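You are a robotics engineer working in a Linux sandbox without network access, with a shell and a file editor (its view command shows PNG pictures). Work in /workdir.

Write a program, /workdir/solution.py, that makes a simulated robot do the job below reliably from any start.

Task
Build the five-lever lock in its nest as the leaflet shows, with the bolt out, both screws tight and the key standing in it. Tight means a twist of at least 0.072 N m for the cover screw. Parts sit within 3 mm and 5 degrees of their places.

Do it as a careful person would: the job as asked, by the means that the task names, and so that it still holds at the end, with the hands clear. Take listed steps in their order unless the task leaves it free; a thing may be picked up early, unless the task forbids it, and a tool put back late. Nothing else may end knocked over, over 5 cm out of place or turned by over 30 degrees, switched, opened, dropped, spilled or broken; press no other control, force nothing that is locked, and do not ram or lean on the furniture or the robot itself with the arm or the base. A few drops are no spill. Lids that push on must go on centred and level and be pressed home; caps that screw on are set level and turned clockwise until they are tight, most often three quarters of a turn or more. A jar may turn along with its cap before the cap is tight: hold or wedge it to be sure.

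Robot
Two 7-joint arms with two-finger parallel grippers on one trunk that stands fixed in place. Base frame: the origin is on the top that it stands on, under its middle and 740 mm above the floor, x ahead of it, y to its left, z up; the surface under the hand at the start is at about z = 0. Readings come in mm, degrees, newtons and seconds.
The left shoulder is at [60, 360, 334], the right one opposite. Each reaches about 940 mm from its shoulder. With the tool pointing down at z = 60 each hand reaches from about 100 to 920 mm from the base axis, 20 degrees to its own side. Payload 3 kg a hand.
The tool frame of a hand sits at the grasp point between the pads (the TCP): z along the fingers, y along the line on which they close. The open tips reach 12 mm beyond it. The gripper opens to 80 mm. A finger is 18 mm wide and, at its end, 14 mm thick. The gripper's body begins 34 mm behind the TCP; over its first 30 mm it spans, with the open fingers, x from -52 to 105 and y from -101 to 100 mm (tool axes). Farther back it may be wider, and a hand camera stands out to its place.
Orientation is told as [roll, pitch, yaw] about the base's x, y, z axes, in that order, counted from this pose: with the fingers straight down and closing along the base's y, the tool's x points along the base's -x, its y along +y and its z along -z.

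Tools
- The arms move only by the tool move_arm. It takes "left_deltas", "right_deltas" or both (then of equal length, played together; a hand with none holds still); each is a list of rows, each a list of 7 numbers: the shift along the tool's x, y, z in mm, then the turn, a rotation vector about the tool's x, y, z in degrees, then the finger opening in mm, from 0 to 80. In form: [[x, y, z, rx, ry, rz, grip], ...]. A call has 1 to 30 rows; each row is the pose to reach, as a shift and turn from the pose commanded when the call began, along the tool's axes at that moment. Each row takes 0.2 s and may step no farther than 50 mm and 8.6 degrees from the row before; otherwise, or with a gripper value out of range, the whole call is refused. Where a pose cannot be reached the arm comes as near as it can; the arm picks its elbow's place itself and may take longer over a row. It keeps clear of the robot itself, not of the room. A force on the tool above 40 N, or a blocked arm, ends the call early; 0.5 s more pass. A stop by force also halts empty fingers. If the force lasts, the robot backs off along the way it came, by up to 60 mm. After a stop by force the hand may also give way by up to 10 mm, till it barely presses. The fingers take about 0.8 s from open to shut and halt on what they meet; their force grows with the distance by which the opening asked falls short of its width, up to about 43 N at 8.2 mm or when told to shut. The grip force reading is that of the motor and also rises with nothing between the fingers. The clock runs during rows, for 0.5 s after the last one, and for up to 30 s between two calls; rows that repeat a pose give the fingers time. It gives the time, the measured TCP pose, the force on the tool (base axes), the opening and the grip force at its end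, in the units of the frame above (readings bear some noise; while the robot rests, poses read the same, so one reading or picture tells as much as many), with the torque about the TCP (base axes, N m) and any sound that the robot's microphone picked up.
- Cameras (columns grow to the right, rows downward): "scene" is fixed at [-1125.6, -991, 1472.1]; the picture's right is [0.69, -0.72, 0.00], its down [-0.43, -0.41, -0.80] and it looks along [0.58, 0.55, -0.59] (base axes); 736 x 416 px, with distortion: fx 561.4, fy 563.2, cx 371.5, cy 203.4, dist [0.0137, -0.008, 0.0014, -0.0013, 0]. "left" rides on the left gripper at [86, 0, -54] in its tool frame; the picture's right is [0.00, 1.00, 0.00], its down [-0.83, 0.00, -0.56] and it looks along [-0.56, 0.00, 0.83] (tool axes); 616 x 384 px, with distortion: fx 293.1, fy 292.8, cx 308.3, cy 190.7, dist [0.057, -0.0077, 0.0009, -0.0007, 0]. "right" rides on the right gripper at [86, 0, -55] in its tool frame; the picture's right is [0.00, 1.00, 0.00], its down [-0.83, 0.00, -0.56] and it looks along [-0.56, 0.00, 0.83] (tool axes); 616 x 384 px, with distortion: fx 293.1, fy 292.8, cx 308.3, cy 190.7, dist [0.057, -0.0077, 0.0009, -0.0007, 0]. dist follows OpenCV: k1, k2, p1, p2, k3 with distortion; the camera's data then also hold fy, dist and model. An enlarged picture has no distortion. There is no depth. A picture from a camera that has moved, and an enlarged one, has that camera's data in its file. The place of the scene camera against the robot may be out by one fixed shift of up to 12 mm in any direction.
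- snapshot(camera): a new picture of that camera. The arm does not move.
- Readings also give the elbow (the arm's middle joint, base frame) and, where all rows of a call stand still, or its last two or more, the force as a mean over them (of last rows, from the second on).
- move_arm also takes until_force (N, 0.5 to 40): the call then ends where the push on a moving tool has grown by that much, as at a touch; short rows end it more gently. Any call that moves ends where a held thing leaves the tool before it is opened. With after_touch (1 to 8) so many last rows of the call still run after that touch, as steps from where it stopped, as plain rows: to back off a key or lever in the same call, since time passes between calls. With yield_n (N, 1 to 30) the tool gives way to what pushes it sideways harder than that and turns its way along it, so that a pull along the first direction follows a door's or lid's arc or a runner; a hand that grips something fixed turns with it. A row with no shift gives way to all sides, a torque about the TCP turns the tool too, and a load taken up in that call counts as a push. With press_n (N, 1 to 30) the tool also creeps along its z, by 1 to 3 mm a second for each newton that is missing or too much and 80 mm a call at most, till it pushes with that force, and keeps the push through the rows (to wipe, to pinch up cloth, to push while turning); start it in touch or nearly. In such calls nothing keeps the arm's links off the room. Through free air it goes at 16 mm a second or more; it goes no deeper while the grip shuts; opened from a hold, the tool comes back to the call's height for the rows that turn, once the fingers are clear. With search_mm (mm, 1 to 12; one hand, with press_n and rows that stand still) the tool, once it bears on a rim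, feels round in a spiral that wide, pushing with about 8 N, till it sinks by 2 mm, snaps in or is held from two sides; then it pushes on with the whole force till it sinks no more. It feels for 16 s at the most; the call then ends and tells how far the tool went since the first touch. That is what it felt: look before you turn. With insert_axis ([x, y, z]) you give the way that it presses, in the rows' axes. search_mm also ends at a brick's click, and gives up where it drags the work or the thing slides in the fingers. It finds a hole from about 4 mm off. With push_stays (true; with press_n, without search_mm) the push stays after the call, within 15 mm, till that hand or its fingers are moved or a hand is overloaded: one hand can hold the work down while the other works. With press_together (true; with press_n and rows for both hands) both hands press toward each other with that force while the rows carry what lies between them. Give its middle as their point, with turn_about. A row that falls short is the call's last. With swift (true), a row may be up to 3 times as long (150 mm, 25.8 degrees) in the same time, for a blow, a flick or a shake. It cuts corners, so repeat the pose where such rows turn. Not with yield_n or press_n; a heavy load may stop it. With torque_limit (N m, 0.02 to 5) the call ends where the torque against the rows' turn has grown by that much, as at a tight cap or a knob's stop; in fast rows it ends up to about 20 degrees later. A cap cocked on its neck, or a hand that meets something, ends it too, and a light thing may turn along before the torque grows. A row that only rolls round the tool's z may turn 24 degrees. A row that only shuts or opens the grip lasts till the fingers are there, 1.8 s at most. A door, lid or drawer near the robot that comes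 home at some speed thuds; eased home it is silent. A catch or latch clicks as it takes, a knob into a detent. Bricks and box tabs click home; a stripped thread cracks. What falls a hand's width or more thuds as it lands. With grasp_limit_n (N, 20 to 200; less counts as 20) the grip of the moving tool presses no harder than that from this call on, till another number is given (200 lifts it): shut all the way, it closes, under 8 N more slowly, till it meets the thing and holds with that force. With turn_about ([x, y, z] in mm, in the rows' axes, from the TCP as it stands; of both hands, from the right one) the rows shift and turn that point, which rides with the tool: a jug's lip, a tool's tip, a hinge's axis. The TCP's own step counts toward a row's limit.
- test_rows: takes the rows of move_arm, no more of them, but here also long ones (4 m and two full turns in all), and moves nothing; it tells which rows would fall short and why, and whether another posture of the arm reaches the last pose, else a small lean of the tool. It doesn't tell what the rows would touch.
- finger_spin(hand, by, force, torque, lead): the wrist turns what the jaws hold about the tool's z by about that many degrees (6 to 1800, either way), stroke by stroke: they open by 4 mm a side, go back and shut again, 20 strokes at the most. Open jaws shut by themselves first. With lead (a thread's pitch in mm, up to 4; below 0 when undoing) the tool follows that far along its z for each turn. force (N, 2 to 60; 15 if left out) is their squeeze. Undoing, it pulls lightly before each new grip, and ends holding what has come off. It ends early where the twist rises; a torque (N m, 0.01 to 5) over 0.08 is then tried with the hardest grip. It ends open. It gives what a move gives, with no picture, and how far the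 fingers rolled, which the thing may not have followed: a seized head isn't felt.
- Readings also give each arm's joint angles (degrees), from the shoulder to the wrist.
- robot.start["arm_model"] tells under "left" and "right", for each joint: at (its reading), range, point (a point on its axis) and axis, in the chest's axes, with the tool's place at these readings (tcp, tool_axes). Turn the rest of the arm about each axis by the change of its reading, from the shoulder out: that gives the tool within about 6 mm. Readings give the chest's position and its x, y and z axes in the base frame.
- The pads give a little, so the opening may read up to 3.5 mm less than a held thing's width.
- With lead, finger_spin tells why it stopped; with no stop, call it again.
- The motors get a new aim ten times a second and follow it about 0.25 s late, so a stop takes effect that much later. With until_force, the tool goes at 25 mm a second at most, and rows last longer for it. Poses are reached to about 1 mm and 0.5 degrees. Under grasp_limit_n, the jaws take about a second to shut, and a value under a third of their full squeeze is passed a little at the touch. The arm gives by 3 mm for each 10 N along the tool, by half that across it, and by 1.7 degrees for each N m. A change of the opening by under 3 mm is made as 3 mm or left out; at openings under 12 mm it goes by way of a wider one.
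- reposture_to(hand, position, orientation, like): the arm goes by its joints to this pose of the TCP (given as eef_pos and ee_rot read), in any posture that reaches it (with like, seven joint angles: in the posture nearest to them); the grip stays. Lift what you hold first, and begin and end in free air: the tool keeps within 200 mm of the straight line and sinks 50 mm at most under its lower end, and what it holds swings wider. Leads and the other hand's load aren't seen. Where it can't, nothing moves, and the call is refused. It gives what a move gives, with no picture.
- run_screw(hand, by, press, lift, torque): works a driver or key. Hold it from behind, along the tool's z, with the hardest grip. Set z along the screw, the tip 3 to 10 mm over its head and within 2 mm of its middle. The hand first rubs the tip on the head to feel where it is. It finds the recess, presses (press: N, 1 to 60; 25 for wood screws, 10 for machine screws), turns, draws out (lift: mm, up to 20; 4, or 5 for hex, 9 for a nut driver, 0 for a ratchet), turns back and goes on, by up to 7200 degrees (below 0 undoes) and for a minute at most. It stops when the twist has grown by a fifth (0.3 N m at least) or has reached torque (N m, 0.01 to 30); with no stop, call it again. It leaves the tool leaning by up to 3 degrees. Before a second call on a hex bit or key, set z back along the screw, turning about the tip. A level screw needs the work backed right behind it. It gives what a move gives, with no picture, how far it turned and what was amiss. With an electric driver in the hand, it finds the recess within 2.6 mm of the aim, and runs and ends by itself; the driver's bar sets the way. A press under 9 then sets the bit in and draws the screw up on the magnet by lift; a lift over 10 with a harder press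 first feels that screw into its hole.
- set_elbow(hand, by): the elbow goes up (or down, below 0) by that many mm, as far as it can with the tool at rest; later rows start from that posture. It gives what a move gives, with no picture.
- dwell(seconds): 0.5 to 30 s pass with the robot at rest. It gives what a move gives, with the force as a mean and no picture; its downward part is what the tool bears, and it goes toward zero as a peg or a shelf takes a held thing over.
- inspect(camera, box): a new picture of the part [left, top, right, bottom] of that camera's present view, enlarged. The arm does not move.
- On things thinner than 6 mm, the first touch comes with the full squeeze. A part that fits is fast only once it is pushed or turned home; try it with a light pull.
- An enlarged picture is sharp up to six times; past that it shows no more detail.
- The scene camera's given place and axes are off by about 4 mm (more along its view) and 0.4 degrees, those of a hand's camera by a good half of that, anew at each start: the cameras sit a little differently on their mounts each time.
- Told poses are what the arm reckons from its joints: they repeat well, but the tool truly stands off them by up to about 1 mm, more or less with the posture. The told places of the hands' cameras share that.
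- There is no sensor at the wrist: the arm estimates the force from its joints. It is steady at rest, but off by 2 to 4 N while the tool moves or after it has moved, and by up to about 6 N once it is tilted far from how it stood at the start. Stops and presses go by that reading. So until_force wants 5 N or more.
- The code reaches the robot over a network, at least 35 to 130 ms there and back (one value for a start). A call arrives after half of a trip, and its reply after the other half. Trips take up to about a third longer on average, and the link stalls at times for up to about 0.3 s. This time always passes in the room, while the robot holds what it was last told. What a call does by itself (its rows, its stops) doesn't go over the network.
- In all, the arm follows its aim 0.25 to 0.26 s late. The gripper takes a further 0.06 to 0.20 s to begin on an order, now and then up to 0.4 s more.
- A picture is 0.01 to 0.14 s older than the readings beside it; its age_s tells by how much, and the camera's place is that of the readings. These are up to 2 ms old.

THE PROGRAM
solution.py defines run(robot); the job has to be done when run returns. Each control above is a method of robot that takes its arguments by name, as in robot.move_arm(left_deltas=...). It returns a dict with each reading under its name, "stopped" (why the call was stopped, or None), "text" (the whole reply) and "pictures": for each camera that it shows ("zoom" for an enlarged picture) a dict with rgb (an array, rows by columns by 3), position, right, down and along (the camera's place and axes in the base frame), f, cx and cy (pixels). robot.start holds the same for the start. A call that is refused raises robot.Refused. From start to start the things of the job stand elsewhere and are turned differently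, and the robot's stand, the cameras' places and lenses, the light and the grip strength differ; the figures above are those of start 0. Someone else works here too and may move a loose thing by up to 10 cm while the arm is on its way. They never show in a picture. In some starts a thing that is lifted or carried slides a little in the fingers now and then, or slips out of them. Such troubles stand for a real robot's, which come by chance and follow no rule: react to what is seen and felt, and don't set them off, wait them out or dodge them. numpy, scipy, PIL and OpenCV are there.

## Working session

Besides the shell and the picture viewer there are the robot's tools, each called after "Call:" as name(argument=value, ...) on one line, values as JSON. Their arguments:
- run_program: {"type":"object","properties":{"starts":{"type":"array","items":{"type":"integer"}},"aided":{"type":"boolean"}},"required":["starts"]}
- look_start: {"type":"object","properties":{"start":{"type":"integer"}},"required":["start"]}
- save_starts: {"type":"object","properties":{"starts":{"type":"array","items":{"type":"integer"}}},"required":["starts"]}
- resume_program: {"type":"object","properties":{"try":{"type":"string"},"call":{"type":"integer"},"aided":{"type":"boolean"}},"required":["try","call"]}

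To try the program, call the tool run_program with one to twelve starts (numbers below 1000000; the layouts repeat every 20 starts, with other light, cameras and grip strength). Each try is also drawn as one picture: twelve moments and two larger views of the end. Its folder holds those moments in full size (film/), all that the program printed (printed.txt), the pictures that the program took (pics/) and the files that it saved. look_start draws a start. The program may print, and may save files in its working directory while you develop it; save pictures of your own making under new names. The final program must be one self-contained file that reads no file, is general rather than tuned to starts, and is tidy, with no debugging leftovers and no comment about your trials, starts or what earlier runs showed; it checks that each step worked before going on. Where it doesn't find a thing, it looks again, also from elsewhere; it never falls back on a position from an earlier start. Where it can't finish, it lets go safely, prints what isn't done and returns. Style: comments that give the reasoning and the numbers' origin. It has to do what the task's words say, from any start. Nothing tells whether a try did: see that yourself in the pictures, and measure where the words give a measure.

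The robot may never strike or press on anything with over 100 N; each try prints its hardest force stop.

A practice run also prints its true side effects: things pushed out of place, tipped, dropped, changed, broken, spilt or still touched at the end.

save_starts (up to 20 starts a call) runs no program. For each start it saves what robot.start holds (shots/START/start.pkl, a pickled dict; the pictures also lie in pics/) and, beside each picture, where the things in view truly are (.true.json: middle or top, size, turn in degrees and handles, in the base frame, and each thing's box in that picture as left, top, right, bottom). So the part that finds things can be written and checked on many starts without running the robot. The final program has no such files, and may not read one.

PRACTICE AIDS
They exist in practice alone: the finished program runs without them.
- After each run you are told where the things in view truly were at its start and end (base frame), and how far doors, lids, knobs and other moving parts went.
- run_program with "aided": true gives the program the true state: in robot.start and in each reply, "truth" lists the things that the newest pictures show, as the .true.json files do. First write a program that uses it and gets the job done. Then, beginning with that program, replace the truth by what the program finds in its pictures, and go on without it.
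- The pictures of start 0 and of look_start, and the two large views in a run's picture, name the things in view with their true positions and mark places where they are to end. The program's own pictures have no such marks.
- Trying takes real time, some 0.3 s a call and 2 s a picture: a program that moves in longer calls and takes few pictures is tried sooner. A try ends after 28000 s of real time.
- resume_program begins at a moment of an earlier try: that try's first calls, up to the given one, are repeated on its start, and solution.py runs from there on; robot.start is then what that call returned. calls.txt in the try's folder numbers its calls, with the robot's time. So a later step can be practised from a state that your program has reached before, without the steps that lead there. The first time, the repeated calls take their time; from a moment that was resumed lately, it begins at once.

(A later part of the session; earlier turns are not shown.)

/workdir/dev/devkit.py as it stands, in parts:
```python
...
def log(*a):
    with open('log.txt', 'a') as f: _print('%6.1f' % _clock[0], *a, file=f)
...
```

```bash
cd /workdir; cat > dev/l.sh <<'E'
#!/bin/bash
# l.sh run from to [width]
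awk -v a=${2:-0} -v b=${3:-1e9} '$1>=a && $1<=b' /workdir/runs/$1/log.txt | grep -v -E "settle|cpu " | sed -e 's/  */ /g; s/\[ /[/g' -e 's/stopped in row \([0-9]*\) ([a-z]* hand): the force on the tool changed.*/TOUCH row \1/; s/; another posture of the arm reaches the last pose//; s/ (1 is at the shoulder)//; s/[a-z]* hand would fall short://' | cut -c1-${4:-190}
E
chmod +x dev/l.sh; dev/l.sh 040_start0 12 130; echo; dev/l.sh 040_start1 60 110 | grep -v "_case"; echo;  dev/l.sh 040_start5 12 130 | grep -v "_case"
```

```text
 29.0 elbow right [-11. -36. -34. 132. -19. 79. 15.] [-76.1, -380.0, 630.0]
 30.3 -> right [299.6 -680.7 429.3] miss [-0.4 -0.7 -0.7] F [-1.4, 0.2, 1.5] gap 80.0 0.0 q [-32 -30 -17 133 -9 76 5] ['right hand out of reach, approached as far as the arm can: row 1']
 30.3 elbow left [11. -11. 18. 119. 19. 102. 26.] [70.1, 333.1, 659.1]
 31.2 -> left [364.5 110.1 400. ] miss [-0.5 0.1 0. ] F [0.5, 0.4, 0.9] gap 80.0 0.1 q [11 -11 17 119 19 102 26] ['left hand out of reach, approached as far as the arm can: row 1']
 31.2 test left  row 7, 8, 9, 10, 11, 12, 13, 14, 15, 16 (row 7: the arm would meet the other arm; short by 57.0 mm and 17.0 degrees)
 31.2 plan bolt left hold (-39.35, 0, 12) pitch 30 yaw -160 -> 0 cost 3.6 room 1.2 8.0
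 31.2 elbow left [11. -11. 17. 119. 19. 102. 26.] [70.1, 333.1, 659.1]
 33.6 -> left [364.5 110.1 400. ] miss [-0.5 0.1 0. ] F [0.6, 0.4, 1.1] gap 80.0 0.0 q [11 -11 17 119 19 102 26] ['left hand out of reach, approached as far as the arm can: row 1']
 33.6 test left  row 6, 7, 8, 9, 10, 11, 12, 13, 14, 15, 16 (row 6: the arm would meet the other arm; short by 34.0 mm and 11.0 degrees)
 33.6 plan bolt left hold (-39.35, 0, 12) pitch 10 yaw -160 -> 0 cost 4.3 room 1.2 8.1
 33.6 elbow left [11. -11. 17. 119. 19. 102. 26.] [70.1, 333.1, 659.1]
 35.5 -> left [364.5 110.1 400. ] miss [-0.5 0.1 0. ] F [0.5, 0.4, 1.0] gap 80.0 0.0 q [11 -11 17 119 19 102 26] ['left hand out of reach, approached as far as the arm can: row 1']
 35.5 elbow left [11. -11. 17. 119. 19. 102. 26.] [70.1, 333.1, 659.1]
 37.1 -> left [364.5 110.1 400. ] miss [-0.5 0.1 0. ] F [0.5, 0.3, 1.0] gap 80.0 0.0 q [11 -11 17 119 19 102 26] ['left hand out of reach, approached as far as the arm can: row 1']
 44.4 elbow left [47. 29. 35. 131. -48. 36. -39.] [170.0, 172.1, 576.8]
 45.5 -> left [122.9 -140.2 60.1] miss [0.18 -0.08 -0.14] F [0.0, -1.2, -0.6] gap 49.0 0.0 q [56 26 26 132 -42 33 -43] ['left hand out of reach, approached as far as the arm can: row 1']
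 45.5 008_bolt q 0.71 [76.32 -112.38 -2.33 -3.79 0.36 112.15] score 0.36
 45.5 >> the bolt needs another grasp
 49.1 elbow left [52. 20. 31. 133. -35. 37. -49.] [132.8, 197.1, 606.9]
 50.5 -> left [122.3 -140.2 105.5] miss [-0.42 -0.08 0.26] F [-0.2, 0.6, -0.4] gap 55.0 0.0 q [75 17 9 134 -23 33 -57] ['left hand out of reach, approached as far as the arm can: row 1']
 50.5 test left  row 3, 4, 5, 6, 7, 8, 9, 10, 11 (row 3: the arm would meet the other arm; short by 7.0 mm and 16.0 degrees)
 50.5 test left  row 2, 3, 4, 5, 6, 7, 8, 9 (row 2: the arm would meet the other arm; short by 4.0 mm and 5.0 degrees)
 50.5 test left  row 3, 4, 5, 6, 7, 8, 9, 10 (row 3: the arm would meet the other arm; short by 9.0 mm and 9.0 degrees)
 55.8 010_bolt q 0.86 [78.05 -112.97 -2.74 -1.04 1.42 110.2 ] score 0.65
 58.9 011_bolt_stereo q 0.76 [77.97 -112.14 -0.58 0.18 -0.11 110.07] flat
 58.9 plan bolt left hold (-39.35, 0, 12) pitch 20 yaw -160 -> 0 cost 1.5 room 6.9 8.0
 64.1 elbow left [75. 22. 15. 128. -36. 44. -41.] [87.1, 170.1, 598.1]
 65.0 -> left [89.9 -149.8 96.4] miss [-0.26 -0.15 -0.36] F [0.3, -0.5, 0.3] gap 49.0 0.1 q [75 22 15 128 -36 44 -41] ['left hand out of reach, approached as far as the arm can: row 1']
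 65.0 012_bolt q 0.87 [77.62 -111.61 -1.44 0.01 -0.3 110.03] score 0.69
 66.4 013_bolt_stereo q 0.79 [77.97 -111.6 0.06 -0.21 -0.13 110.08] flat
 72.5 grip short 0.1 off [-0.05 -0.38 -0.04] left [89.9 -148.7 21. ] miss [-0.19 0.34 -0.15] F [-0.2, 0.5, 1.7] gap 35.7 43.3 q [71 33 18 125 -48 40 -31] []
 73.7 elbow left [70. 29. 20. 126. -46. 42. -33.] [110.9, 141.9, 572.1]
 74.6 -> left [89.7 -149.1 47.5] miss [-0.39 -0.06 -0.22] F [0.0, 0.2, -2.9] gap 35.7 43.2 q [70 29 20 126 -46 42 -33] ['left hand out of reach, approached as far as the arm can: row 1']
 84.1 014_bolt_held q 0.88 [264.12 113.77 38.05 0.36 -0.94 -90.27] change [0.07 0.27 0.02 0.36 -0.66 -0.11] slid q 0.90 [-0.21 0.05 0.54 0.49 -0.04 0.04]
 84.1 015_case q 0.91 [252.54 97.94 0.35 -0.11 -0.07 -90.03] change [0.31 0.54 -0.19 -0.06 -0.09 0. ]
 90.5 seat lowered off [0.16 -0.13 -0.26] None
 93.3 016_case q 0.85 [251.89 98.19 0.55 0.03 -0.01 -90.11] change [-0.24 -0.65 0.2 0.05 0.12 -0.08]
 93.3 017_bolt_placed q 0.89 [263.84 113.13 11.26 0.26 0.1 -90.13] off [-0.07 -0.08 -0.31 0.08 0.21 -0.03]
 93.3 >> the bolt is in
 93.3 ===== red lever t 93.3
 93.3 plan red lever right hold (-47, 0, 1) pitch 10 yaw -178 -> 91 cost 3.8 room 4.9 1.0
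 98.4 elbow left [17. -47. -16. 136. -12. 90. 6.] [-101.0, 434.1, 607.9]
 99.6 -> left [370.2 400.2 479.8] miss [0.2 0.2 -0.2] F [0.0, -0.1, -0.1] gap 79.7 0.1 q [7 -45 -9 136 -6 89 0] ['left hand out of reach, approached as far as the arm can: row 1']
 99.6 elbow right [-32. -30. -17. 133. -9. 76. 5.] [-32.0, -331.9, 646.0]
 100.5 -> right [299.5 -680.7 429.5] miss [-0.5 -0.7 -0.5] F [-1.9, 1.2, -0.7] gap 80.0 0.1 q [-32 -31 -17 133 -9 76 5] ['right hand out of reach, approached as far as the arm can: row 1']
 100.5 elbow right [-32. -31. -17. 133. -9. 76. 5.] [-32.0, -331.9, 646.0]
 103.5 -> right [299.5 -680.7 429.5] miss [-0.5 -0.7 -0.5] F [-2.0, 1.1, -0.6] gap 80.0 0.1 q [-32 -31 -17 133 -9 76 5] ['right hand out of reach, approached as far as the arm can: row 1']
 116.1 elbow right [50. 41. 27. 107. -44. 40. -77.] [200.0, -135.2, 525.2]
 117.2 -> right [235.3 249.9 64. ] miss [-0.99 -0.68 -0.13] F [-0.6, 0.7, -1.8] gap 38.4 0.0 q [58 38 18 108 -35 37 -82] ['right hand out of reach, approached as far as the arm can: row 1']
 117.2 018_red_lever q 0.96 [280.21 293.74 10.22 0.2 -0.8 1.83] score 0.57
 118.5 019_red_lever_stereo q 0.96 [280.28 293.77 10.12 0.06 -0.51 2.01] flat
 124.6 grip short 0.1 off [-0.14 0.2 -0.01] right [232.9 291.9 21.7] miss [-0.79 -0.9 -0.4 ] F [-0.6, 1.1, 0.9] gap 23.0 43.2 q [62 49 16 96 -36 39 -81] []
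 126.3 elbow right [61. 47. 17. 96. -36. 40. -81.] [176.1, -99.1, 493.2]
 127.5 -> right [232.7 293. 41.3] miss [-0.99 0.2 0.34] F [-0.6, 1.3, -0.3] gap 22.9 43.0 q [70 45 6 97 -24 37 -88] ['right hand out of reach, approached as far as the arm can: row 1']

 68.8 ! right [315.6 145.7 32.1] miss [-0.6 -5.6 0.3] F [-0.4, 0.4, -2.1] gap 35.6 32.7 q [46 38 14 113 13 42 48] ['the right tool went since the first touch: [-0.7, -6.1, 0.1]', 'stopped in
 68.8 felt right [315.6 145.7 32.1] miss [0. 0. 0.] F [-0.4, 0.4, -2.1] gap 35.6 32.7 q [46 38 14 113 13 42 48] ['the right tool went since the first touch: [-0.7, -6.1, 0.1]', 'stopped in r
 68.8 seat felt off [-1.02 -5.41 1.97] stopped in row 3 (right hand): it sank and bears again, or is held fro
 76.6 ! right [317.4 148.4 31.5] miss [1.8 2.7 -0.6] F [-1.4, -0.6, -1.6] gap 35.6 32.9 q [46 38 14 113 13 42 48] ['the right tool went since the first touch: [1.5, 2.5, 0.1]', 'stopped in r
 76.6 felt right [317.4 148.4 31.5] miss [0. 0. 0.] F [-1.4, -0.6, -1.6] gap 35.6 32.9 q [46 38 14 113 13 42 48] ['the right tool went since the first touch: [1.5, 2.5, 0.1]', 'stopped in ro
 76.6 seat felt off [0.78 -2.71 1.37] stopped in row 3 (right hand): it sank and bears again, or is held fro
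 78.4 011_bolt_held q 0.87 [315.19 110.18 38.75 -0.12 0.07 -90.77] change [0.01 0.01 0.02 -0.01 0.14 -0.02] slid q 0.86 [0.01 0.01 0.07 0.03 0.13 -0.02]
 85.7 seat lowered off [0.09 -0.3 0.19] None
 88.3 014_bolt_placed q 0.87 [314.98 112.69 10.99 0.13 0.11 -90.22] off [0.12 -0.07 -0.25 0.09 0.26 0.06]
 88.3 >> the bolt is in
 88.3 ===== red lever t 88.3
 88.3 plan red lever right hold (-47, 0, 1) pitch 20 yaw -178 -> 91 cost 2.6 room 7.3 0.9
 97.3 elbow right [50. 48. 24. 93. -54. 46. -76.] [217.9, -118.9, 486.9]
 98.3 -> right [325.4 287.7 64.2] miss [0.51 1.09 0.58] F [-0.3, 0.1, -0.7] gap 37.8 0.0 q [55 47 18 93 -49 43 -78] ['right hand out of reach, approached as far as the arm can: row 1']
 98.3 015_red_lever q 0.96 [331.59 291.91 12.99 0.12 -0.38 1.96] score 0.75
 99.5 016_red_lever_stereo q 0.95 [331.27 292.06 12.41 0.02 0.06 2.09] flat
 105.3 grip short 0.3 off [0.28 -0.5 -0.26] right [285.7 290.9 25.8] miss [0.61 1.07 0.81] F [0.3, -1.1, 0.1] gap 22.7 33.1 q [59 50 16 93 -51 41 -72] []
 106.2 elbow right [58. 48. 17. 94. -50. 42. -73.] [190.1, -102.1, 486.9]
 107.3 -> right [285.5 290.7 43.9] miss [0.41 0.87 0.54] F [0.2, -0.6, -0.9] gap 22.7 33.0 q [66 47 9 95 -42 39 -77] ['right hand out of reach, approached as far as the arm can: row 1']

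 12.5 calibrate right [0.56 2.22 -0.77 -0.01 -0.02 0.01] q 0.63
 14.5 survey leaflet [593.04 217.9 2.59 -0.12 1.4 2.63] merit 1.59 q 1.00
 14.5 survey carton [647.98 -445.25 -1.86 0.36 -0.29 -95.1 ] merit 1.55 q 0.90
 14.5 survey nest [301.95 -2.7 1.75 0.03 0.24 -90.18] merit 1.33 q 0.62
 14.5 survey rack [307.34 252.11 0.1 -0.3 -0.34 -90.1 ] merit 1.37 q 0.80
 14.5 survey red lever [332.05 191.64 14.52 0.09 0.06 2.04] merit 1.50 q 0.87
 14.5 survey green lever [332.3 360.23 13.89 0.25 0.07 -3.07] merit 1.41 q 0.81
 14.5 survey white lever [331.89 134.27 14.18 0.03 0.04 0.83] merit 1.50 q 0.86
 14.5 survey blue lever [332.25 304.07 14.59 0.18 0.08 -0.84] merit 1.45 q 0.83
 14.5 survey black lever [332.09 248.86 14.03 0.12 0.05 2.93] merit 1.46 q 0.84
 14.5 survey cover [155.66 -226.48 4.88 -0.11 0.34 116.25] merit 1.65 q 0.93
 14.5 survey key block [260.83 -350.19 -0.94 -0.13 -0.04 89.8 ] merit 1.12 q 0.65
 14.5 002_key q 0.13 [263.09 -317.97 1.99 0.29 -0.88 90.75] score 0.07
 14.5 003_key q 0.92 [264.43 -377.44 2.42 1.52 -1.61 -90.24] score 0.38
 14.5 survey screwdriver [531.32 -225.96 7.08 -56.93 72.76 60.11] merit 1.10 q 0.59
 14.5 survey bolt [123.58 -67.18 -0.07 -0.03 -0.67 -125.06] merit 1.37 q 0.88
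 14.5 survey curtain [167.66 38.75 -0.25 -0.04 -0.05 -84.09] merit 1.22 q 0.69
 14.5 spots 0.29(406,-20) 0.34(407,-219)
 14.5 004_screw_1 q 0.50 [407.27 -221.1 4.53 -34.65 71.36 43.56] score 0.32
 14.5 spots 0.29(406,-20)
 14.5 005_screw_2 q 0.57 [407.14 -20.58 4.48 -80.68 43.25 101.4 ] score 0.38
 14.5 ===== bolt t 14.5
 14.5 plan bolt left hold (-39.35, 0, 12) pitch 20 yaw -35 -> 0 cost 0.5 room 7.3 8.0
 31.8 elbow right [-16. -34. -30. 132. -16. 78. 12.] [-65.0, -367.1, 635.9]
 33.4 -> right [299.4 -679.9 429.9] miss [-0.6 0.1 -0.1] F [0.6, -0.8, 1.4] gap 80.0 0.0 q [-43 -29 -8 133 -4 76 0] ['right hand out of reach, approached as far as the arm can: row 1']
 37.3 elbow left [39. 22. 30. 137. 0. 41. 33.] [179.0, 212.0, 600.2]
 38.7 -> left [184.7 -61.5 67.4] miss [0.53 -0. 0.05] F [-0.5, -0.8, -0.9] gap 49.0 0.0 q [58 20 12 137 12 41 25] ['left hand out of reach, approached as far as the arm can: row 1']
 38.7 008_bolt q 0.25 [133.11 -82.01 -1.5 -1.81 -0.29 -135.08] score 0.07
 38.7 >> the bolt is not where it was
 44.8 010_bolt q 0.91 [172.72 -47.53 -0.13 -0.01 -1.8 -131.84] score 0.64
 47.9 011_bolt_stereo q 0.80 [172.71 -47.5 0.23 -0.17 -0.31 -131.85] flat
 47.9 plan bolt left hold (-39.35, 0, 12) pitch 20 yaw 138 -> 180 cost 0.3 room 7.2 8.0
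 57.2 012_bolt q 0.82 [173.65 -47.75 -0.01 0.12 -0.69 -131.73] score 0.67
 58.7 013_bolt_stereo q 0.85 [173.72 -47.66 0.16 0.12 -0.48 -131.74] flat
 64.9 grip short 1.0 off [0.25 -0.26 -1.01] left [198.9 -17. 22. ] miss [0.09 0.27 0.87] F [0.0, -0.3, 3.6] gap 35.8 29.2 q [52 23 10 144 -119 12 -44] []
 69.5 014_bolt_held q 0.87 [314.39 13.23 39.98 -0.03 -0.01 -90.22] change [-0.99 -0.35 0.03 -0.05 -0.02 0.02] slid q 0.86 [-1.01 -0.14 0.81 -0.36 -0.2 -0.03]
 76.0 ! left [315.3 50.8 38.4] miss [-0.16 -0.07 6.28] F [-2.0, 0.3, -2.5] gap 35.8 29.1 q [47 18 -1 148 -92 14 -44] ["TOUCH row 11
 76.0 seat lowered off [-0.5 -0.41 4.97] TOUCH row 11
 78.0 ! left [315.2 51. 32.9] miss [-0.1 0.2 0.47] F [-1.9, 0.1, -2.2] gap 35.8 29.0 q [47 19 -1 147 -94 14 -42] ["TOUCH row 5
 78.0 seat lowered off [-0.6 -0.21 -0.53] TOUCH row 5
 81.1 017_bolt_placed q 0.91 [316.91 11.58 11.02 0.26 -0.53 -90.22] off [0.44 0.07 -0.99 0.4 -0.06 -0.12]
 81.1 >> the bolt is in
 81.1 ===== red lever t 81.1
 81.1 plan red lever left hold (-47, 0, 1) pitch 20 yaw 2 -> -89 cost 2.5 room 5.4 1.0
 89.2 018_red_lever q 0.95 [332.23 192.06 13.43 0.27 0.1 1.92] score 0.72
 90.5 019_red_lever_stereo q 0.96 [332.19 192.09 13.62 0.14 0.12 1.92] flat
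 95.7 grip short 0.4 off [0.04 -0.15 -0.46] left [284.1 190.3 27.1] miss [0.13 -0.15 -0.06] F [-0.3, 0.3, -0.2] gap 22.8 28.9 q [37 12 0 163 31 24 8] []
 102.9 020_red_lever_held q 0.98 [318.88 -35.8 37.84 -0.27 0.32 -88.01] change [-0.35 0.03 0.02 0.4 0.49 -0.56] slid q 0.98 [-0.36 0.05 1.17 0.25 -0.24 -0.42]
 110.0 seat lowered off [-0.36 -0.19 0.72] None
 112.5 023_red_lever_placed q 0.35 [315.39 -35.76 15.13 0.53 -0.84 -89.58] off [-0.08 -0.12 0.04 0.92 -0.14 -0.93]
 112.5 >> the red lever does not look seated
 117.3 025_red_lever q 0.92 [314.28 -36.58 14.15 2.84 0.43 -94.32] score 0.61
 120.0 026_red_lever_stereo q 0.90 [314.32 -36.53 14.47 -0.02 -0.23 -94.38] flat
 120.0 >> no hand can grasp the red lever
 120.0 >> no hand can grasp the red lever
 120.0 >> no hand can grasp the red lever
 120.0 >> no hand can grasp the red lever
 120.0 >> no hand can grasp the red lever
 120.0 >> no hand can grasp the red lever
 120.0 >> no hand can grasp the red lever
 120.0 >> the red lever could not be put in
 120.0 >> not done: red lever, green lever, white lever, blue lever, black lever, curtain, cover, screw 1, screw 2, key
```

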